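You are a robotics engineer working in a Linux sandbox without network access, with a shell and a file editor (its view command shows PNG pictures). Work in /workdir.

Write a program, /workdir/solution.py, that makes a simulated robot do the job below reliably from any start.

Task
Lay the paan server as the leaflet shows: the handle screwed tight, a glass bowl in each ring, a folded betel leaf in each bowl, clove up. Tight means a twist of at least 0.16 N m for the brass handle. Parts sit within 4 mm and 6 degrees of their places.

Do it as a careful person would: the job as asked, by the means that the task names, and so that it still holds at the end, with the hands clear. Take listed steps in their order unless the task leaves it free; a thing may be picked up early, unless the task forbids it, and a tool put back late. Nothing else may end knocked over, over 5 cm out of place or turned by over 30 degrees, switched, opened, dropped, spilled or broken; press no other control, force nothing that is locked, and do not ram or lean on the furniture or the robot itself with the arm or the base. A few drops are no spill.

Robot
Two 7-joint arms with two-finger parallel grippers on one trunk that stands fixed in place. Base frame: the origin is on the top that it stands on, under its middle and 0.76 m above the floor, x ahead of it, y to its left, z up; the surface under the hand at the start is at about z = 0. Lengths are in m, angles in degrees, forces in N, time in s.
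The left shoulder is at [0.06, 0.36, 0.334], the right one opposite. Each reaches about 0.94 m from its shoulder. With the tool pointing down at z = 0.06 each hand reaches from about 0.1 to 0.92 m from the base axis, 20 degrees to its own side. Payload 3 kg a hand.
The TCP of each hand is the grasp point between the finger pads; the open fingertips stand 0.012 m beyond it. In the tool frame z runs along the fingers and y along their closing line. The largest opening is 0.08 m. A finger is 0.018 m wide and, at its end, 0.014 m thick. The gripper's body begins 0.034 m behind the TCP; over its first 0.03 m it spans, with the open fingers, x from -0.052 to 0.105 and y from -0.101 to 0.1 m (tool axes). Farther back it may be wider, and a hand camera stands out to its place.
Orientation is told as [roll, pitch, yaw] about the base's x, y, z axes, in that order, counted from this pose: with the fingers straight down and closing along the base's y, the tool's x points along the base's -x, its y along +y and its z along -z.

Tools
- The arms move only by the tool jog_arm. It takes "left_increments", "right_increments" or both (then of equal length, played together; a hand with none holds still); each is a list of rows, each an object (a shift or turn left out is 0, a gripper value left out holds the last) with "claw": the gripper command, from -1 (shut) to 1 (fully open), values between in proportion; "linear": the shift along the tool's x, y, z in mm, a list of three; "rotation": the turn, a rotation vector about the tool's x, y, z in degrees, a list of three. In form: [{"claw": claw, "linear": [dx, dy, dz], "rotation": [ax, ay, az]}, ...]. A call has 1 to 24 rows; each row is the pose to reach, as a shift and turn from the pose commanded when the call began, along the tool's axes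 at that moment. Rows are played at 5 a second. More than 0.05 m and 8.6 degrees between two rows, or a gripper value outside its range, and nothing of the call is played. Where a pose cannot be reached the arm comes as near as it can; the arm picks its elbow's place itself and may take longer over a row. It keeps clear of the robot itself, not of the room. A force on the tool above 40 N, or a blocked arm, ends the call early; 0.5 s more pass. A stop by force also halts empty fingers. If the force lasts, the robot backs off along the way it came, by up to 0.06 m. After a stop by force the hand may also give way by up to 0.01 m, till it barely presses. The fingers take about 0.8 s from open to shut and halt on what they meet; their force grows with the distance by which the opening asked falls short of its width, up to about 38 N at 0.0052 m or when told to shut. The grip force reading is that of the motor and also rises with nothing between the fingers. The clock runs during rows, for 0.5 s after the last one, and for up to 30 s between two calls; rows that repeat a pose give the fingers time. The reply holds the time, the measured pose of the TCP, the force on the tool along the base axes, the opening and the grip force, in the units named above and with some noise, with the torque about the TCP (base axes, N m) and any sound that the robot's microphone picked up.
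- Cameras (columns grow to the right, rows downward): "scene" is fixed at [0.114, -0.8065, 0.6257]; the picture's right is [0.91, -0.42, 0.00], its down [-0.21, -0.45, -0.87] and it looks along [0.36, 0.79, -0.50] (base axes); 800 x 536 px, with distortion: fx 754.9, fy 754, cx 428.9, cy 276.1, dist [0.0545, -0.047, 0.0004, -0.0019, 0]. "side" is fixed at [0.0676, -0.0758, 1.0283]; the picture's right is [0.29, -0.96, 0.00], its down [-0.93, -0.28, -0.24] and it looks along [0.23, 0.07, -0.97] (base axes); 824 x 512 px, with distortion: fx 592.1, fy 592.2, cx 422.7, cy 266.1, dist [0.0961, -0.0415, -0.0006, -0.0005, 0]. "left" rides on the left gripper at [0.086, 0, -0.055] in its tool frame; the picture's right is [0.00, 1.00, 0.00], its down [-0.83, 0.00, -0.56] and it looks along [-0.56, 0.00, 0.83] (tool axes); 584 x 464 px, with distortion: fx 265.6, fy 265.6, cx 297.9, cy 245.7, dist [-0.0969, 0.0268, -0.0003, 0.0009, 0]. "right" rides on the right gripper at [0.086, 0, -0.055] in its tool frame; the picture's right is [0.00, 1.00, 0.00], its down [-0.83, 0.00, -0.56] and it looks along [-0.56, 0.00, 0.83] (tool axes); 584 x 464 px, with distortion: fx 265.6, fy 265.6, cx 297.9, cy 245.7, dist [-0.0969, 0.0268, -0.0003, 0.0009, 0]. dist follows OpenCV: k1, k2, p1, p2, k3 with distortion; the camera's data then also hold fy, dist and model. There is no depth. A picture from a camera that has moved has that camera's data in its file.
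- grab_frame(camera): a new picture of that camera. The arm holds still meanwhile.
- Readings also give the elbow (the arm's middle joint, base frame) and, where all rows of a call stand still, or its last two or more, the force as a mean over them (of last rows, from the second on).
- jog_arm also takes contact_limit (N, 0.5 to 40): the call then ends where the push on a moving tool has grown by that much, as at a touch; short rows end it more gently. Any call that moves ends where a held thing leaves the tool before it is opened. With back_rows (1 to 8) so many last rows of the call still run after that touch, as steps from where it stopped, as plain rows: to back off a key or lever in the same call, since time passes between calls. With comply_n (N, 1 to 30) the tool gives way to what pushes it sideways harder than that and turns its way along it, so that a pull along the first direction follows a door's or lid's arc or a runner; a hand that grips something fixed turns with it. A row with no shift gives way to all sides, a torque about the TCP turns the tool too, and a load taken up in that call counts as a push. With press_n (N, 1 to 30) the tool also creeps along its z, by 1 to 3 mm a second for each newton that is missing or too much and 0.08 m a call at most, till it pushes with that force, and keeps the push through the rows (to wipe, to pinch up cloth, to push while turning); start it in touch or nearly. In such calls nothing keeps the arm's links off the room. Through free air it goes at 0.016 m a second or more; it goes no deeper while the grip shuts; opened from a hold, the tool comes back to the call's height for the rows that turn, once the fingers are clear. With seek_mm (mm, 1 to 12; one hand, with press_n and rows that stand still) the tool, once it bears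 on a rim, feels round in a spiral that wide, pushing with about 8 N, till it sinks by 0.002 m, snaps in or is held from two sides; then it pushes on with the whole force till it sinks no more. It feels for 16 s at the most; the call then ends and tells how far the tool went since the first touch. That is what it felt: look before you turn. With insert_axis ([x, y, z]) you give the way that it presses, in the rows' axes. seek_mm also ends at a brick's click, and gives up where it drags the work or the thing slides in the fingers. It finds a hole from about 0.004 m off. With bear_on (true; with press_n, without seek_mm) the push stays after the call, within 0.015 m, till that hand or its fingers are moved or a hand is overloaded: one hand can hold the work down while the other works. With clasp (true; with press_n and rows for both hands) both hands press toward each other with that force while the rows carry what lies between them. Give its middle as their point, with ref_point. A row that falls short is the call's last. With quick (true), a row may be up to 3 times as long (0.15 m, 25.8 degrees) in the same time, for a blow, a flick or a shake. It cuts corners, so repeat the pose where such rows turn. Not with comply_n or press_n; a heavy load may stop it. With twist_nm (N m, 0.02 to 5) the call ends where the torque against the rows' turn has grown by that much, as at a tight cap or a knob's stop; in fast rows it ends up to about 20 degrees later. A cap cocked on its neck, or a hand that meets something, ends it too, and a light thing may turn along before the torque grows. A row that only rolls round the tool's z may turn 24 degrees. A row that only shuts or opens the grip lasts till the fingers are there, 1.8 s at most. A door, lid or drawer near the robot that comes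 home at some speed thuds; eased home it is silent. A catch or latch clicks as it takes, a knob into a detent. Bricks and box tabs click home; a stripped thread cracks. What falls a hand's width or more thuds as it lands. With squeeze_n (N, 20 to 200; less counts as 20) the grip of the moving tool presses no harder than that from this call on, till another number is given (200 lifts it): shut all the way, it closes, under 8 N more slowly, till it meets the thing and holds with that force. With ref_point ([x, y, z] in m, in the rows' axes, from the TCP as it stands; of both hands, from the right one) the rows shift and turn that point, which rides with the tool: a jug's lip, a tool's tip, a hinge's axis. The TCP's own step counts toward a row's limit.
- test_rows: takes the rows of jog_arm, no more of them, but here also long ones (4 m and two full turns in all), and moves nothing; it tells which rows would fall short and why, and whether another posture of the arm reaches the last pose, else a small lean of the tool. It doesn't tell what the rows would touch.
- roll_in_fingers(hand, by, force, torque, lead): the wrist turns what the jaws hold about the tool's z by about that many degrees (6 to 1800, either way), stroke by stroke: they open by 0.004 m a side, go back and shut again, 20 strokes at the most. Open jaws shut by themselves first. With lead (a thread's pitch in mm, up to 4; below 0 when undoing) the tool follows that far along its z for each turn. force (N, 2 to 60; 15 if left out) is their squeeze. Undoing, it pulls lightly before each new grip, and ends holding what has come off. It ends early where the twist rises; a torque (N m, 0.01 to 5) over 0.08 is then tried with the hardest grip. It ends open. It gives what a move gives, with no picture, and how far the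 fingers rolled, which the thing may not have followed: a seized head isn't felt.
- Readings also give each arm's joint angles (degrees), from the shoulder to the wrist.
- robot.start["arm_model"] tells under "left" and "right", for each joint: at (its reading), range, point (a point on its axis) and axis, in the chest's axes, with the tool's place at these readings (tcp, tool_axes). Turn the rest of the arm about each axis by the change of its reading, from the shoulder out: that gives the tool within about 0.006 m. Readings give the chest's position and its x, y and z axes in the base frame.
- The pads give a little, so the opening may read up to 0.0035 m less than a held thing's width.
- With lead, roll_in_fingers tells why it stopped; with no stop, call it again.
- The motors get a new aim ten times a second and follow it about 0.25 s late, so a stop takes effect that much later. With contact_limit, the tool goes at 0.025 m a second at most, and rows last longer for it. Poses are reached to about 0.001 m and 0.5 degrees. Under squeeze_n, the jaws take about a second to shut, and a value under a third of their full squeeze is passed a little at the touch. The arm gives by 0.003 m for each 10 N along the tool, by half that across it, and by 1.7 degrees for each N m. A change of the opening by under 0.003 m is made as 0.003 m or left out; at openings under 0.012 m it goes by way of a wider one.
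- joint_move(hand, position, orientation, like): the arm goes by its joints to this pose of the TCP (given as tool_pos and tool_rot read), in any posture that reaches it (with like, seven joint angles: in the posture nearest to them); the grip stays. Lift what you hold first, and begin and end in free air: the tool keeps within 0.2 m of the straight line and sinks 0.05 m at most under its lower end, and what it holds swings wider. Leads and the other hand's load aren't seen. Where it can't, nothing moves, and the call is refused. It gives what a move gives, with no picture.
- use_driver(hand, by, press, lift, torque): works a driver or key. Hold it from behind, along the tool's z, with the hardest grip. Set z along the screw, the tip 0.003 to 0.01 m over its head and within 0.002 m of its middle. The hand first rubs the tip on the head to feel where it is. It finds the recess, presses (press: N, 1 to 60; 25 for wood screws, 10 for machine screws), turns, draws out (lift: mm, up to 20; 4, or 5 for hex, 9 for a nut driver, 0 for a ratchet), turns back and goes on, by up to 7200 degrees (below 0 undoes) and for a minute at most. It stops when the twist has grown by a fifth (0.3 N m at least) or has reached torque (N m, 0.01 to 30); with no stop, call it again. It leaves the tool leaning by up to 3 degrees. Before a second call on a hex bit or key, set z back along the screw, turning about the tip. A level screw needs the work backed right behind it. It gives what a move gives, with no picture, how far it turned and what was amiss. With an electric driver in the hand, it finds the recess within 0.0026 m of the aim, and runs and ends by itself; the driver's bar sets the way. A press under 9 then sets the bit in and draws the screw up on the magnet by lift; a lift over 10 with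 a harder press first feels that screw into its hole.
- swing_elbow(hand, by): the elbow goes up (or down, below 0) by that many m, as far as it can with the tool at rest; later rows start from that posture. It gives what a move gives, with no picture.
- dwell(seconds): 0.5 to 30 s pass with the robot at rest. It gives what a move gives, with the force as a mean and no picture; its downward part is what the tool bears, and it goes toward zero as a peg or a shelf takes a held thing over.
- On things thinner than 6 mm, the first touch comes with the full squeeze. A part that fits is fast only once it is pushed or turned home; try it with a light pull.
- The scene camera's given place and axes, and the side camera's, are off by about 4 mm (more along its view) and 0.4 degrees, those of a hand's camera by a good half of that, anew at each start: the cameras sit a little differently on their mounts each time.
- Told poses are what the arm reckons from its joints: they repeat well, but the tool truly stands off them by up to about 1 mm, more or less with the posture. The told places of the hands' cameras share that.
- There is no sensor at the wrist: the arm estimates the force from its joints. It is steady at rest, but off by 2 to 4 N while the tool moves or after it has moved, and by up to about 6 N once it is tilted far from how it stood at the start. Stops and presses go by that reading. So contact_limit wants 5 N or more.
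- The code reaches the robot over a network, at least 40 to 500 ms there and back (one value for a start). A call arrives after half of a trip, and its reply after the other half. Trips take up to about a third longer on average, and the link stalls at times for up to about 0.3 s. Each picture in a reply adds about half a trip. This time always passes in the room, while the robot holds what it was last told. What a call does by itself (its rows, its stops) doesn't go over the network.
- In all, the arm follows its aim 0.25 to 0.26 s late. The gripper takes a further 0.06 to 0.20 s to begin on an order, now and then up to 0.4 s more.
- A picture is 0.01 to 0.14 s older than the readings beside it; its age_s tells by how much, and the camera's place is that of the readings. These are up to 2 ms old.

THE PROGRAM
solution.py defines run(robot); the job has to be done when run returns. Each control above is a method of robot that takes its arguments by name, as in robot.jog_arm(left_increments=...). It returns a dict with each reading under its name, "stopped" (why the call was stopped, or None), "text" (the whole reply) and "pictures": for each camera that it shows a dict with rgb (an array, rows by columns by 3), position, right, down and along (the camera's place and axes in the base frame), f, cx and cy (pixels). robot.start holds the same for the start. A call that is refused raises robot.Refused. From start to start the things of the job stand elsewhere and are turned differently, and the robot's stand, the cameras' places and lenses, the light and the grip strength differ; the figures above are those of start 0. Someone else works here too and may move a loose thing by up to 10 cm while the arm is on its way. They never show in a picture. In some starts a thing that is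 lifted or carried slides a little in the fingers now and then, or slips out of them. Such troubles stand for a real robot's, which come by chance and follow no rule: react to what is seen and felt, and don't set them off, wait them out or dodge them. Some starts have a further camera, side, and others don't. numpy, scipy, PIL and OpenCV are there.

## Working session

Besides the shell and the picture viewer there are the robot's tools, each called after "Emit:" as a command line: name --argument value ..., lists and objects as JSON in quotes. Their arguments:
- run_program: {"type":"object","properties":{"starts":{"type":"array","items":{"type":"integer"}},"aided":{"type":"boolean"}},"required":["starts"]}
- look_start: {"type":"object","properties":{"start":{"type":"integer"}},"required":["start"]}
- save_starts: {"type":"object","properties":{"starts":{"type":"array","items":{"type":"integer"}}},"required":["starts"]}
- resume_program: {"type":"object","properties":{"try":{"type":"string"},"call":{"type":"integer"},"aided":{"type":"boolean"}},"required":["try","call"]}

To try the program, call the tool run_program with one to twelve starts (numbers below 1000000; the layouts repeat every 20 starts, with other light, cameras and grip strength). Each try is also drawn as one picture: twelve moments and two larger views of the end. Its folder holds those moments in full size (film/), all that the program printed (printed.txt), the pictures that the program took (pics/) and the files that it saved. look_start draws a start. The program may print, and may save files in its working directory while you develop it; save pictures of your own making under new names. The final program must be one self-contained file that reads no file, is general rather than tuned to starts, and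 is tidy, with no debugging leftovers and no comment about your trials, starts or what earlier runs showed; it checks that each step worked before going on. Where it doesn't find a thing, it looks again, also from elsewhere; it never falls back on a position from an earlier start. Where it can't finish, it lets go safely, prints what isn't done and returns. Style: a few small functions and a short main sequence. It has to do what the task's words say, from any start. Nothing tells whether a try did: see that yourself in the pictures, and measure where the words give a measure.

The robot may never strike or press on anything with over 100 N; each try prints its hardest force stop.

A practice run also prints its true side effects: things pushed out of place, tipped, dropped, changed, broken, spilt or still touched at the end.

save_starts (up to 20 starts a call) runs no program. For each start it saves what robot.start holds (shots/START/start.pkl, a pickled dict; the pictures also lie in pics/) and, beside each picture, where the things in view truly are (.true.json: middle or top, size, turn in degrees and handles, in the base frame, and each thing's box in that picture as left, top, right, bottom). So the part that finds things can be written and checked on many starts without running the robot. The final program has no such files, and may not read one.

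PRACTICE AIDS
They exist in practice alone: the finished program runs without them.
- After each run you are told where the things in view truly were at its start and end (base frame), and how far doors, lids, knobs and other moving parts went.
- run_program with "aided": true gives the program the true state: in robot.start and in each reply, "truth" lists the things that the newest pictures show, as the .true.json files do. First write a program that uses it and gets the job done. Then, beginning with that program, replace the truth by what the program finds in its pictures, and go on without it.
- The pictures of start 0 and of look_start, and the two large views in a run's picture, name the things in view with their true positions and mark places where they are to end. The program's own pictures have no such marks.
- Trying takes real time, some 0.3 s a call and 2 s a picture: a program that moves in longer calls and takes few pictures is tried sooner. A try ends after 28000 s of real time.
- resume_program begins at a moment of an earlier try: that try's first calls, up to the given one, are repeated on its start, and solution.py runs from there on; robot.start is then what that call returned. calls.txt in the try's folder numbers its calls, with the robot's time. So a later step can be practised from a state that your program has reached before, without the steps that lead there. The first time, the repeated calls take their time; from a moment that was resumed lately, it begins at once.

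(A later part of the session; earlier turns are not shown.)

View /workdir/runs/039_start7/film.png

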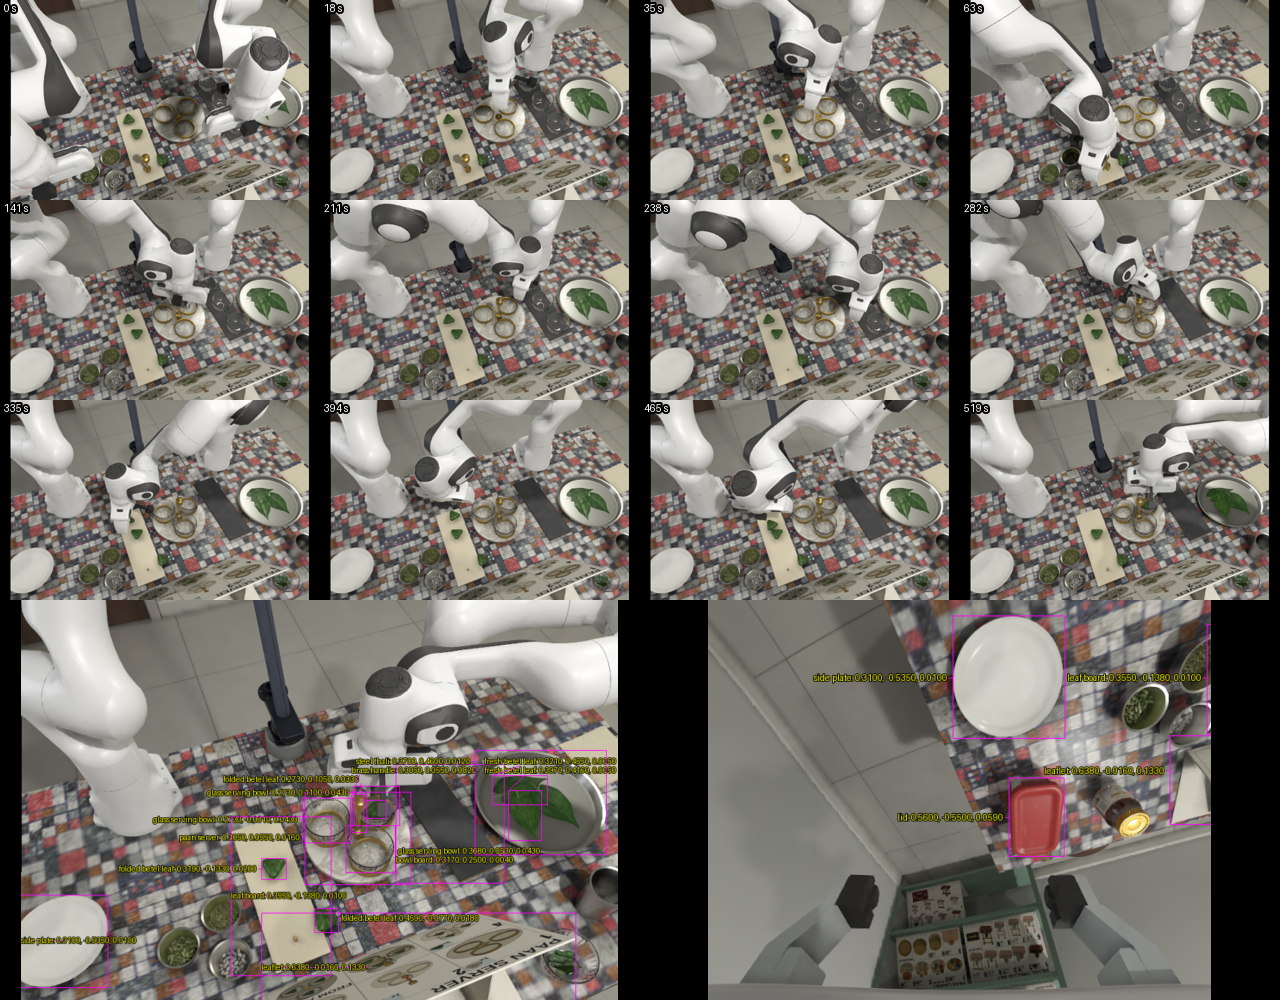

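```bash
cd /workdir && for n in 0 1 9; do echo "=== $n"; grep -v "test:\|find_bowls\|seat_bowls\|check_server\|pick_up\|fingers rolled\|stops so far" runs/039_start$n/log.txt | awk '/dropped/{f=1} f' | cut -c1-200 | head -60; done
```

```text
=== 0
  dropped leaf 167 [ 0.235 -0.01   0.111]
 green 171 2648.0 0.00 leaf [274  57  80] t0.1 err [59.6 37.2 63.4] T140 y-20.6
Setback: the leaf is not in the fingers
 survey 188 7.4s stand 0.557 cups 3 [('h', 306, 4, 18, 0), ('l', 216, 13, 21, 38), ('l', 346, -214, 8, 0), ('l', 461, -130, 3, 30), ('b', 273, -51, 15, 0), ('b', 367, 2, 16, 0), ('b', 274, 58, 16, 0)]
 clove 202 False yaw 47.2 leaf [211  26  40] t141.6 err [ 0.3 -0.1  3.6] T140 y4.0 f0.74
 fit 207 grasp r 1 m0.72 leaf [215  11  22] t42.1 err [ 0.2 -0.   4.9] T140 y2.7
 fit 207 grasp r 3 m0.83 leaf [215  12  22] t38.4 err [0.1 1.  5.4] T140 y4.3
 fit 207 grasp r 1 m0.60 leaf [215  12  22] t38.5 err [0.3 0.9 5.3] T140 y4.3
   stop 210 stopped in row 1 (right hand): the held thing left rows 1 from [0.2128, 0.018, 0.0408] [2.2, 1.0, 0.4] to [0.2128, 0.018, 0.0409] [2.3, 1.1, 0.6] 0.0353 3.6
 grip 210 r 0.0375 -> 0.0353 3.6 [0.2128 0.018  0.0409] [20.2, 4.4, -151.2] [2.3, 1.1, 0.6]
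 dwelt 211 0.0372 3.3
 green 213 4697.0 0.04 leaf [215  12  51] t38.2 err [-2.9  4.1 34.6] T140 y-3.7
Setback: the leaf is not in the fingers
 survey 230 8.2s stand 0.557 cups 3 [('h', 306, 5, 18, 0), ('l', 220, 11, 21, 37), ('l', 346, -214, 8, 0), ('l', 461, -130, 4, 29), ('b', 367, 3, 15, 0), ('b', 273, -51, 15, 0), ('b', 274, 58, 16, 0)]
 clove 244 False yaw 62.6 leaf [212  23  39] t141.1 err [0.7 1.6 2.9] T140 y3.6 f0.87
 fit 253 grasp r 1 m0.62 leaf [219   9  21] t37.9 err [-0.3  0.9  4.2] T140 y3.9
 fit 253 grasp r 3 m0.78 leaf [219  10  23] t38.8 err [0.1 2.7 6. ] T140 y3.9
 fit 253 grasp r 1 m0.57 leaf [219  10  23] t38.8 err [0.2 2.5 6.1] T140 y3.9
   stop 255 stopped in row 3 (right hand): the force on the to rows 8 from [0.2144, 0.015, 0.0717] [1.5, -0.7, 0.3] to [0.2143, 0.0154, 0.068] [1.5, -0.8, -0.5] 0.049 0.1
   stop 257 stopped in row 1 (right hand): the held thing left rows 1 from [0.2142, 0.0142, 0.0413] [1.3, -1.2, 1.5] to [0.2142, 0.0141, 0.0414] [1.4, -1.2, 1.4] 0.0313 13.5
 grip 257 r 0.0375 -> 0.0313 13.5 [0.2142 0.0141 0.0414] [21.8, 12.9, -136.6] [1.4, -1.2, 1.4]
 dwelt 258 0.0378 9.5
 green 260 4536.0 0.00 leaf [219   9  53] t38.5 err [-5.6  3.5 35.8] T139 y-6.2
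Setback: the leaf is not in the fingers
 survey 279 7.2s stand 0.557 cups 3 [('h', 306, 5, 19, 0), ('l', 346, -214, 8, 0), ('l', 226, 8, 22, 43), ('l', 461, -130, 4, 30), ('b', 367, 3, 16, 0), ('b', 273, -51, 16, 0), ('b', 274, 58, 17, 0)]
 clove 293 True yaw 0.2 leaf [ 347 -213    8] t0.0 err [ 0.5 -0.8  0.5] T0 y0.2 f0.97
 fit 298 grasp l 1 m0.97 leaf [ 347 -213    8] t0.0 err [ 0.6 -0.5  0.5] T0 y0.2
 fit 298 grasp l 3 m0.99 leaf [ 347 -213    8] t0.0 err [ 0.6 -0.7  0.5] T0 y0.2
 fit 298 grasp l 1 m0.97 leaf [ 347 -213    8] t0.0 err [ 0.6 -0.6  0.5] T0 y0.2
 grip 301 l 0.00485 -> 0.0056 0.1 [ 0.3466 -0.2133  0.0396] [0.2, 0.0, -130.1] [0.7, -3.1, 0.6]
 dwelt 302 0.0056 0.1
 grip 303 l 0.00885 -> 0.0093 0.2 [ 0.3466 -0.2133  0.0395] [0.2, 0.0, -130.1] [0.6, -3.1, 0.5]
 grip 304 l 0.0048306 -> 0.005 0.9 [ 0.3466 -0.2133  0.0395] [0.2, 0.0, -130.1] [0.7, -3.2, 0.6]
 dwelt 305 0.005 1.3
 grip 306 l 0.00885 -> 0.0081 0.1 [ 0.3466 -0.2133  0.0394] [0.2, 0.0, -130.1] [0.7, -3.2, 0.5]
 grip 307 l 0.0048112 -> 0.005 1.3 [ 0.3466 -0.2133  0.0393] [0.2, 0.0, -130.1] [0.6, -3.1, 0.5]
 dwelt 308 0.0047 1.2
 grip 309 l 0.00885 -> 0.0096 0.0 [ 0.3466 -0.2133  0.0393] [0.2, 0.0, -130.1] [0.6, -3.2, 0.5]
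 grip 310 l 0.0047918 -> 0.005 0.6 [ 0.3465 -0.2134  0.0393] [0.2, 0.0, -130.1] [0.5, -3.6, -0.3]
 dwelt 311 0.005 0.6
 grip 312 l 0.00885 -> 0.0081 0.1 [ 0.3463 -0.2134  0.04  ] [0.2, 0.0, -130.1] [0.6, -3.0, -0.7]
 grip 313 l 0.0047724 -> 0.005 2.0 [ 0.3463 -0.2134  0.0399] [0.2, 0.0, -130.1] [0.6, -3.1, -0.8]
 dwelt 314 0.0047 1.7
 green 316 2183.0 0.95 leaf [ 347 -213   39] t0.2 err [-0.   0.2  1. ] T0 y-0.1
 green 321 3371.0 0.95 leaf [274  59  81] t0.3 err [0.5 0.2 0.1] T0 y-0.1
 grip 325 l 0.013 -> 0.0127 0.1 [0.274  0.0586 0.0534] [0.1, -0.3, -100.1] [-1.1, -0.1, -1.5]
 clove 334 True yaw 31.8 leaf [ 461 -129    4] t28.7 err [ 0.8 -0.3 -1.1] T26 y2.0 f0.95
 fit 344 grasp r 1 m0.73 leaf [ 461 -129    6] t25.6 err [ 0.8 -0.9  1.3] T26 y0.2
 fit 344 grasp r 3 m0.89 leaf [ 461 -128    3] t26.3 err [ 0.9 -0.5 -1.5] T26 y1.4
 fit 344 grasp r 1 m0.73 leaf [ 461 -129    3] t26.2 err [ 0.7 -0.6 -1.4] T26 y1.3
   stop 346 stopped in row 8 (right hand): the force on the to rows 8 from [0.4582, -0.1151, 0.0617] [1.4, -1.2, 1.5] to [0.4594, -0.1149, 0.032] [1.2, -1.7, 0.5] 0.0127 0.1
 grip 347 r 0.00485 -> 0.0053 0.1 [ 0.4594 -0.1149  0.0321] [1.9, 26.2, 104.7] [1.3, -1.7, 0.5]
 dwelt 348 0.0053 0.6
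 grip 349 r 0.00885 -> 0.0084 0.0 [ 0.4594 -0.1149  0.0321] [1.9, 26.2, 104.7] [1.2, -1.7, 0.5]
 grip 350 r 0.0048306 -> 0.0059 0.1 [ 0.4594 -0.1149  0.0321] [1.9, 26.2, 104.7] [1.2, -1.6, 0.6]
 dwelt 351 0.0059 0.0
 grip 352 r 0.00885 -> 0.0096 0.0 [ 0.4594 -0.1149  0.0321] [1.9, 26.2, 104.7] [1.3, -1.7, 0.4]
 grip 353 r 0.0048112 -> 0.0053 0.1 [ 0.4595 -0.1148  0.0322] [1.9, 26.2, 104.7] [1.5, -1.8, 0.6]
 dwelt 354 0.0053 0.3
 grip 355 r 0.00885 -> 0.0087 0.0 [ 0.4595 -0.1148  0.0322] [1.9, 26.2, 104.7] [1.3, -1.8, 0.7]
=== 1
  dropped leaf 178 [ 0.155 -0.041  0.111]
 green 182 2474.0 0.00 leaf [223  60  81] t0.2 err [-42.4 245.2  73.2] T0 y47.9
Setback: the leaf is not in the fingers
 survey 202 8.1s stand 0.496 cups 3 [('h', 255, 5, 20, 0), ('l', 340, -193, 8, 0), ('l', -71, -127, 0, 0), ('l', 265, -181, 8, 0), ('b', 222, -50, 17, 0), ('b', 225, 60, 18, 0), ('b', 319, 4, 17, 0)]
Setback: the left hand finds no place to look from
 survey 265 7.7s stand 0.496 cups 3 [('h', 256, 5, 20, 0), ('l', 340, -194, 8, 0), ('l', 265, -181, 8, 0), ('l', -72, -126, 0, 0), ('b', 319, 4, 17, 0), ('b', 222, -50, 17, 0), ('b', 225, 59, 18, 0)]
Setback: the left hand finds no place to look from
 survey 329 15.6s stand 0.496 cups 3 [('h', 255, 5, 19, 0), ('l', 340, -194, 8, 0), ('l', 265, -181, 8, 0), ('b', 222, -50, 18, 0), ('b', 225, 59, 18, 0), ('b', 319, 4, 18, 0)]
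 clove 346 True yaw 102.3 leaf [ 265 -182    8] t0.0 err [-0.3 -0.7  0.5] T0 y0.3 f0.97
 fit 351 grasp l 1 m0.00 leaf [ 265 -182    8] t0.0 err [64.7 21.3  0.5] T0 y12.3
 fit 351 grasp l 3 m0.67 leaf [ 265 -182    8] t0.0 err [64.7 21.3  0.5] T0 y12.3
 fit 351 grasp l 1 m0.00 leaf [ 265 -182    8] t0.0 err [64.7 21.3  0.5] T0 y12.3
Setback: the leaf is not where it was expected
 survey 367 7.2s stand 0.496 cups 3 [('h', 255, 5, 20, 0), ('l', 340, -193, 8, 0), ('l', -71, -127, 0, 0), ('l', 200, -202, 8, 0), ('b', 319, 4, 17, 0), ('b', 222, -50, 18, 0), ('b', 225, 59, 19, 0)]
 clove 387 True yaw 90.6 leaf [ 200 -203    8] t0.0 err [-0.1 -0.4  0.5] T0 y0.6 f0.97
 fit 392 grasp l 1 m0.98 leaf [ 200 -204    8] t0.0 err [-0.1 -0.6  0.5] T0 y0.3
 fit 392 grasp l 3 m0.99 leaf [ 200 -204    8] t0.0 err [-0.1 -0.5  0.5] T0 y0.4
 fit 392 grasp l 1 m0.98 leaf [ 200 -204    8] t0.0 err [-0.1 -0.6  0.5] T0 y0.4
 grip 395 l 0.00485 -> 0.0047 1.9 [ 0.2009 -0.2034  0.0396] [-0.4, -0.2, -159.5] [1.1, 0.2, 0.9]
 dwelt 396 0.0047 1.2
 grip 397 l 0.00885 -> 0.0094 0.0 [ 0.2009 -0.2034  0.0395] [-0.4, -0.2, -159.5] [1.1, 0.3, 1.0]
 grip 398 l 0.0048306 -> 0.005 0.7 [ 0.2009 -0.2033  0.0395] [-0.4, -0.2, -159.5] [1.2, 0.3, 1.0]
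 dwelt 399 0.005 0.3
 grip 400 l 0.00885 -> 0.0079 0.1 [ 0.2009 -0.2033  0.0394] [-0.4, -0.2, -159.5] [1.1, 0.2, 1.0]
 grip 401 l 0.0048112 -> 0.0047 2.0 [ 0.2009 -0.2033  0.0394] [-0.4, -0.2, -159.5] [1.2, 0.3, 1.0]
 dwelt 402 0.0047 2.0
 green 404 1914.0 0.86 leaf [ 201 -203   38] t0.4 err [ 0.1 -0.1  0.6] T0 y0.5
 green 409 3185.0 0.89 leaf [222  60  79] t0.4 err [-0.2 -0.3  0.6] T1 y0.2
 grip 413 l 0.013 -> 0.0126 0.1 [0.2227 0.0597 0.0537] [0.0, -0.1, -100.3] [0.5, -0.6, 1.2]
 clove 422 True yaw 29.2 leaf [ 340 -194    8] t0.0 err [-0.8 -0.5  0.5] T0 y0.2 f0.97
 fit 427 grasp l 1 m1.00 leaf [ 340 -195    8] t0.0 err [-0.5 -0.5  0.5] T0 y0.7
 fit 427 grasp l 3 m1.00 leaf [ 340 -194    8] t0.0 err [-0.7 -0.5  0.5] T0 y0.4
 fit 427 grasp l 1 m1.00 leaf [ 340 -194    8] t0.0 err [-0.6 -0.5  0.5] T0 y0.4
 grip 430 l 0.00485 -> 0.005 0.6 [ 0.3398 -0.1946  0.0393] [-0.2, 0.0, -40.4] [1.5, -1.4, 1.9]
 dwelt 431 0.005 0.8
 grip 432 l 0.00885 -> 0.0083 0.0 [ 0.3398 -0.1946  0.0393] [-0.2, 0.0, -40.4] [1.5, -1.4, 1.7]
 grip 433 l 0.0048306 -> 0.0047 1.6 [ 0.3398 -0.1946  0.0392] [-0.2, 0.0, -40.4] [1.5, -1.5, 1.8]
 dwelt 434 0.0047 1.9
 green 436 753.0 0.94 leaf [ 340 -194   38] t0.1 err [-0.2 -0.3  0.3] T0 y0.6
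 grip 440 l 0.0045 -> 0.0036 0.1 [ 0.3464 -0.064   0.1625] [6.1, 9.6, -39.8] [1.1, -1.1, 0.8]
  dropped leaf 440 [ 0.346 -0.064  0.162]
 green 444 2414.0 0.00 leaf [318   5  80] t0.3 err [ 93.4 -55.2  59.2] T0 y0.7
Setback: the leaf is not in the fingers
 survey 462 17.9s stand 0.496 cups 3 [('h', 256, 5, 20, 0), ('l', 374, -98, 6, 40), ('l', 225, 60, 22, 0), ('b', 222, -50, 17, 0), ('b', 225, 60, 18, 0), ('b', 319, 4, 17, 0)]
 clove 476 False yaw 72.9 leaf [388 -94  21] t144.9 err [1.  0.2 1. ] T140 y0.2 f0.75
 fit 481 grasp r 1 m0.87 leaf [375 -99   5] t36.5 err [0.8 0.7 4.5] T140 y4.5
 fit 481 grasp r 3 m0.86 leaf [375 -99   5] t36.4 err [1.4 0.6 4.5] T140 y1.9
 fit 481 grasp r 1 m0.82 leaf [375 -99   5] t36.4 err [1.4 0.6 4.6] T140 y1.9
   stop 484 stopped in row 1 (right hand): the held thing left rows 1 from [0.3824, -0.0919, 0.0206] [-0.2, 3.0, -0.4] to [0.3823, -0.0918, 0.0206] [-0.4, 2.8, 0.3] 0.0371 3.0
 grip 484 r 0.0375 -> 0.0371 3.0 [ 0.3823 -0.0918  0.0206] [6.4, -1.9, 173.0] [-0.4, 2.8, 0.3]
 dwelt 485 0.0371 3.2
 green 487 5869.0 0.87 leaf [375 -99  35] t36.4 err [2.5 0.3 5. ] T140 y1.6
 green 491 7824.0 0.90 leaf [ 341 -193   39] t0.1 err [-1.   0.9  5.2] T176 y1.1
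   stop 494 stopped in row 8 (right hand): the force on the to rows 8 from [0.3422, -0.1902, 0.0564] [-0.8, 0.2, 2.0] to [0.3415, -0.1894, 0.0307] [-0.4, 0.3, 1.5] 0.0367 2.6
   stop 495 stopped in row 2 (right hand): the force on the to rows 2 from [0.3415, -0.1894, 0.0307] [-0.4, 0.3, 1.5] to [0.3427, -0.1884, 0.0288] [0.7, -0.8, 1.2] 0.0367 3.4
 grip 496 r 0.049 -> 0.049 0.1 [ 0.3423 -0.1889  0.0292] [-11.4, 29.7, 90.4] [1.1, -2.3, 5.6]
 clove 511 False yaw 11.0 leaf [ 347 -210   30] t140.2 err [ 0.4 -1.4  2.7] T140 y3.0 f0.64
 fit 516 grasp l 1 m0.73 leaf [ 350 -213   28] t139.9 err [ 3.1 -4.9  0.6] T140 y-0.7
 fit 516 grasp l 3 m0.86 leaf [ 347 -210   31] t139.1 err [-0.1 -1.2  3.2] T140 y2.0
 fit 516 grasp l 1 m0.62 leaf [ 347 -210   31] t139.1 err [-0.1 -1.2  3.1] T140 y2.0
=== 9
  dropped leaf 166 [0.222 0.018 0.112]
 green 170 3115.0 0.00 leaf [273 107  80] t0.4 err [57.6 71.8 67.8] T140 y57.7
Setback: the leaf is not in the fingers
 survey 188 7.2s stand 0.547 cups 3 [('h', 306, 53, 18, 0), ('l', 316, -133, 8, 0), ('l', 416, -150, 8, 0), ('l', 210, 28, 20, 30), ('b', 368, 52, 16, 0), ('b', 273, -3, 17, 0), ('b', 273, 107, 17, 0)
 clove 202 False yaw 84.1 leaf [220  36  39] t142.3 err [ 1.5 -1.5  2.5] T140 y3.0 f0.77
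Setback: neither hand can get the leaf to its place
 survey 219 10.1s stand 0.547 cups 3 [('h', 305, 53, 19, 0), ('l', 316, -133, 8, 0), ('l', 416, -150, 8, 0), ('l', 209, 28, 19, 32), ('b', 273, 107, 17, 0), ('b', 368, 52, 16, 0), ('b', 273, -3, 17, 0
 clove 233 False yaw 94.4 leaf [222  36  41] t138.6 err [ 1.9 -0.7  5.4] T140 y2.4 f0.85
Setback: neither hand can get the leaf to its place
 survey 251 8.3s stand 0.547 cups 3 [('h', 305, 53, 18, 0), ('l', 416, -150, 8, 0), ('l', 316, -133, 8, 0), ('l', 210, 28, 19, 31), ('b', 368, 52, 16, 0), ('b', 273, 107, 17, 0), ('b', 273, -3, 16, 0)
 clove 265 True yaw 102.1 leaf [ 315 -134    8] t0.0 err [ 0.  -1.8  0.5] T0 y0.1 f0.97
 fit 270 grasp r 1 m1.00 leaf [ 316 -134    8] t0.0 err [ 0.4 -2.1  0.5] T0 y0.7
 fit 270 grasp r 3 m0.99 leaf [ 315 -134    8] t0.0 err [ 0.1 -1.9  0.5] T0 y0.6
 fit 270 grasp r 1 m1.00 leaf [ 315 -134    8] t0.0 err [ 0.3 -2.   0.5] T0 y0.6
 grip 273 r 0.00485 -> 0.0047 2.4 [ 0.315  -0.1338  0.0393] [0.0, 0.1, 122.8] [1.1, 0.8, -0.2]
 dwelt 274 0.0046 2.1
 green 276 1740.0 0.85 leaf [ 315 -134   38] t0.1 err [ 0.1 -1.1 -0.3] T0 y0.8
 green 281 3040.0 0.86 leaf [273 108  80] t0.3 err [ 1.5 -0.3  0.4] T0 y0.6
 grip 284 r 0.013 -> 0.0125 0.1 [0.2723 0.1078 0.0533] [-0.2, 0.2, 170.1] [1.6, -2.2, 1.9]
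 clove 294 True yaw 26.4 leaf [ 415 -150    8] t0.0 err [ 0.5 -1.2  0.5] T0 y-0.6 f0.97
 fit 299 grasp r 1 m1.00 leaf [ 415 -151    8] t0.0 err [ 0.3 -1.3  0.5] T0 y-0.1
 fit 299 grasp r 3 m1.00 leaf [ 415 -151    8] t0.0 err [ 0.4 -1.3  0.5] T0 y-0.4
 fit 299 grasp r 1 m1.00 leaf [ 415 -151    8] t0.0 err [ 0.4 -1.3  0.5] T0 y-0.4
 grip 302 r 0.00485 -> 0.0047 2.1 [ 0.4145 -0.151   0.0394] [-0.3, 0.2, 36.3] [0.9, -0.7, 0.2]
 dwelt 303 0.0046 1.7
 green 305 1871.0 0.82 leaf [ 414 -151   38] t0.4 err [-0.9 -0.8 -0.3] T0 y-0.7
 grip 308 r 0.02 -> 0.0196 0.0 [ 0.4213 -0.0686  0.1117] [0.3, -0.1, 37.6] [1.0, 0.2, 0.6]
 grip 309 r 0.0045 -> 0.0052 0.1 [ 0.4212 -0.0686  0.1116] [0.3, -0.1, 37.6] [0.5, 0.3, 0.6]
  dropped leaf 309 [ 0.421 -0.069  0.112]
 green 312 3192.0 0.08 leaf [368  52  80] t0.4 err [ 95.2 -56.8  59.2] T0 y-0.2
Setback: the leaf is not in the fingers
 survey 329 7.5s stand 0.547 cups 3 [('h', 306, 53, 18, 0), ('l', 431, -4, 0, 0), ('l', 211, 28, 20, 30), ('l', 273, 107, 22, 0), ('b', 368, 52, 16, 0), ('b', 273, 107, 17, 0), ('b', 273, -3, 17, 0)]
 clove 343 False yaw 76.5 leaf [425   4  23] t136.0 err [1.5 0.2 3.7] T140 y4.0 f0.83
 fit 353 grasp r 1 m0.67 leaf [425   3  22] t137.4 err [ 1.2 -0.6  2.1] T140 y5.0
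 fit 353 grasp r 3 m0.85 leaf [425   4  22] t137.3 err [1.6 0.2 2.3] T140 y1.4
 fit 353 grasp r 1 m0.60 leaf [425   3  22] t137.4 err [1.5 0.  2.2] T140 y1.4
   stop 356 stopped in row 1 (right hand): the held thing left rows 1 from [0.4352, 0.0, 0.0195] [-0.4, -1.9, 1.7] to [0.4353, -0.0001, 0.0203] [1.6, -3.4, 4.0] 0.0361 2.5
 grip 356 r 0.0375 -> 0.0361 2.5 [ 0.4353 -0.0001  0.0203] [2.4, -19.9, 147.8] [1.6, -3.4, 4.0]
 dwelt 357 0.0361 2.9
 green 359 5137.0 0.70 leaf [426   3  53] t137.2 err [ 0.8 -2.   3. ] T141 y1.1
 green 362 5158.0 0.75 leaf [ 416 -139   68] t72.2 err [-2.1  1.7  2.1] T77 y8.1
 grip 365 r 0.049 -> 0.0491 0.0 [ 0.4172 -0.1447  0.0458] [-17.9, 48.3, 90.0] [-0.4, -0.2, -1.6]
 clove 374 False yaw 38.3 leaf [ 426 -183   29] t140.3 err [ 0.3 -3.2  0.6] T140 y-0.1 f0.88
 fit 385 grasp l 1 m0.60 leaf [ 424 -183   29] t140.6 err [-2.5 -2.9  0.8] T140 y5.7
 fit 385 grasp l 3 m0.86 leaf [ 426 -184   30] t139.0 err [-0.2 -2.8  2.5] T140 y-1.4
 fit 385 grasp l 1 m0.58 leaf [ 426 -184   30] t139.0 err [-0.3 -2.8  2.5] T140 y-1.4
   stop 388 stopped in row 1 (left hand): the held thing left  rows 1 from [0.4307, -0.1749, 0.0273] [2.5, -0.2, 0.7] to [0.4309, -0.1751, 0.0278] [1.8, 0.9, 1.8] 0.0356 4.1
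 grip 388 l 0.0375 -> 0.0356 4.1 [ 0.4309 -0.1751  0.0278] [5.2, -22.5, -133.7] [1.8, 0.9, 1.8]
 dwelt 389 0.0379 0.4
 grip 390 l 0.041499999999999995 -> 0.0415 0.0 [ 0.431  -0.1748  0.0275] [5.1, -22.5, -133.7] [1.6, -1.4, 0.6]
 grip 391 l 0.03735 -> 0.0361 1.5 [ 0.4312 -0.1751  0.0284] [5.1, -22.5, -133.7] [0.5, -1.2, 0.6]
 dwelt 392 0.036 1.0
 grip 393 l 0.041499999999999995 -> 0.042 0.0 [ 0.4312 -0.1751  0.0283] [5.1, -22.5, -133.7] [0.3, -1.2, 0.4]
 grip 394 l 0.0372 -> 0.0373 1.5 [ 0.4312 -0.1751  0.0284] [5.1, -22.5, -133.7] [0.2, -1.3, 0.7]
 dwelt 395 0.0372 0.6
 grip 396 l 0.041499999999999995 -> 0.0412 0.0 [ 0.4312 -0.175   0.0283] [5.1, -22.5, -133.7] [0.4, -1.3, 0.4]
   stop 397 stopped in row 1 (left hand): the held thing left  rows 1 from [0.4312, -0.175, 0.0283] [0.4, -1.3, 0.4] to [0.4312, -0.1751, 0.0282] [0.5, -1.2, 0.2] 0.031 10.4
 grip 397 l 0.03705 -> 0.031 10.4 [ 0.4312 -0.1751  0.0282] [5.1, -22.5, -133.7] [0.5, -1.2, 0.2]
 dwelt 398 0.037 1.0
 grip 399 l 0.041499999999999995 -> 0.0419 0.1 [ 0.4312 -0.175   0.0282] [5.1, -22.5, -133.7] [0.5, -1.2, 0.4]
```

```bash
cd /workdir && for d in runs/*; do f=$d/log.txt; [ -f $f ] || continue; if ! grep -q "dropped" $f && grep -q "leaf is not in the fingers" $f; then echo "== $d"; grep -v "test:\|find_bowls" $f | grep -B3 -A2 "leaf is not in the fingers" | grep "green\|survey\|stop\|clove" | cut -c1-200; fi; done; ls -d runs/* | wc -l
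```

```text
== runs/016_start26
 survey 209 7.6s stand 0.498 cups 3 [('h', 294, 4, 20, 0), ('l', 271, -201, 10, 7), ('l', 348, -212, 10, 4), ('l', 151, -246, 7, 32), ('b', 355, 3, 16, 0), ('b', 261, -51, 16, 0), ('b', 259, 55, 16, 0
== runs/023_start30
 green 223 942.0 0.02 leaf [309 -21  38] t0.4 err [-0.4 -0.5 30.9] T0 y0.2
 survey 241 7.8s stand 0.554 cups 3 [('h', 305, 154, 19, 0), ('l', 308, -20, 8, 0), ('l', 367, 157, 22, 0), ('l', 274, 211, 22, 0), ('b', 368, 155, 16, 0), ('b', 273, 211, 16, 0), ('b', 273, 100, 16, 
== runs/023_start52
 green 194 886.0 0.95 leaf [ 266 -122   38] t0.3 err [ 0.6 -0.9  0.8] T0 y0.4
 green 198 2409.0 0.00 leaf [383  56  81] t0.1 err [ 92.3 -55.2  60.4] T0 y0.4
 survey 217 8.1s stand 0.550 cups 3 [('h', 321, 54, 19, 0), ('l', 351, -137, 8, 0), ('l', 361, -27, 20, 34), ('l', 292, 111, 22, 0), ('b', 289, 110, 16, 0), ('b', 290, -2, 16, 0), ('b', 384, 55, 16, 0
== runs/025_start68
 green 230 1993.0 0.91 leaf [ 400 -268   38] t0.0 err [-0.4  1.7 -0.2] T0 y1.5
 green 234 3287.0 0.00 leaf [ 274 -100   81] t0.4 err [   0.7 -107.1   60. ] T0 y0.9
 survey 252 8.1s stand 0.549 cups 2 [('h', 306, -46, 18, 0), ('l', 274, 7, 22, 0), ('l', 367, -48, 22, 0), ('l', 361, -256, 0, 0), ('b', 367, -46, 16, 0), ('b', 273, 9, 16, 0), ('b', 275, -100, 16, 0)
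== runs/025_start69
 green 165 1234.0 0.93 leaf [ 238 -144   38] t0.1 err [-0.9 -0.4  0.9] T0 y0.1
 green 170 2776.0 0.00 leaf [274 109  80] t0.2 err [ 50.9 200.3  72.3] T0 y-62.9
 survey 187 8.7s stand 0.548 cups 4 [('h', 305, 55, 19, 0), ('l', 415, -149, 8, 0), ('l', 315, -132, 8, 0), ('l', 219, -93, 8, 0), ('b', 274, 107, 16, 0), ('b', 271, -1, 16, 0), ('b', 367, 54, 16, 0)]
== runs/032_start110
 green 245 1037.0 0.91 leaf [310 -20  37] t0.4 err [ 0.4 -0.5 -0.4] T0 y-0.5
 green 249 2669.0 0.00 leaf [272  99  80] t0.4 err [-94.  -53.9  59.7] T0 y-1.2
 survey 267 13.3s stand 0.554 cups 3 [('h', 306, 154, 20, 0), ('l', 338, -31, 13, 39), ('l', 366, 153, 22, 0), ('l', 276, 209, 22, 0), ('b', 369, 155, 16, 0), ('b', 273, 99, 16, 0), ('b', 274, 210, 16
   stop 294 stopped in row 3 (left hand): the held thing left  rows 5 from [0.3389, -0.0243, 0.0294] [-1.8, -0.4, 1.7] to [0.339, -0.024, 0.0439] [-0.4, -0.5, -0.1] 0.0373 0.1
 green 296 5761.0 0.00 leaf [329 -19  61] t136.1 err [ 0.1 -0.8 33.6] T140 y1.6
 survey 315 13.3s stand 0.554 cups 3 [('h', 305, 155, 18, 0), ('l', 338, -29, 13, 39), ('l', 366, 153, 22, 0), ('l', 276, 206, 25, 17), ('b', 369, 156, 16, 0), ('b', 273, 100, 16, 0), ('b', 274, 210, 
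 green 374 1190.0 0.94 leaf [176 -63  30] t0.3 err [ 0.  -0.3  0.8] T0 y-0.0
 green 378 2746.0 0.00 leaf [273 100  80] t0.2 err [ 6.3 59.2 78.7] T140 y59.9
 survey 396 18.5s stand 0.554 cups 3 [('h', 305, 155, 18, 0), ('l', 366, 153, 22, 0), ('l', 265, 47, 11, 52), ('l', 277, 204, 28, 33), ('b', 369, 155, 16, 0), ('b', 272, 100, 16, 0), ('b', 274, 210, 1
== runs/035_start112
 green 233 1379.0 0.21 leaf [ 266 -121   39] t0.0
 survey 250 9.5s stand 0.551 cups 3 [('h', 322, 55, 18, 0), ('l', 236, -144, 8, 0), ('l', 351, -137, 8, 0), ('l', 289, 106, 22, 0), ('b', 385, 54, 15, 0), ('b', 290, -2, 16, 0), ('b', 289, 109, 17, 0)
152
```

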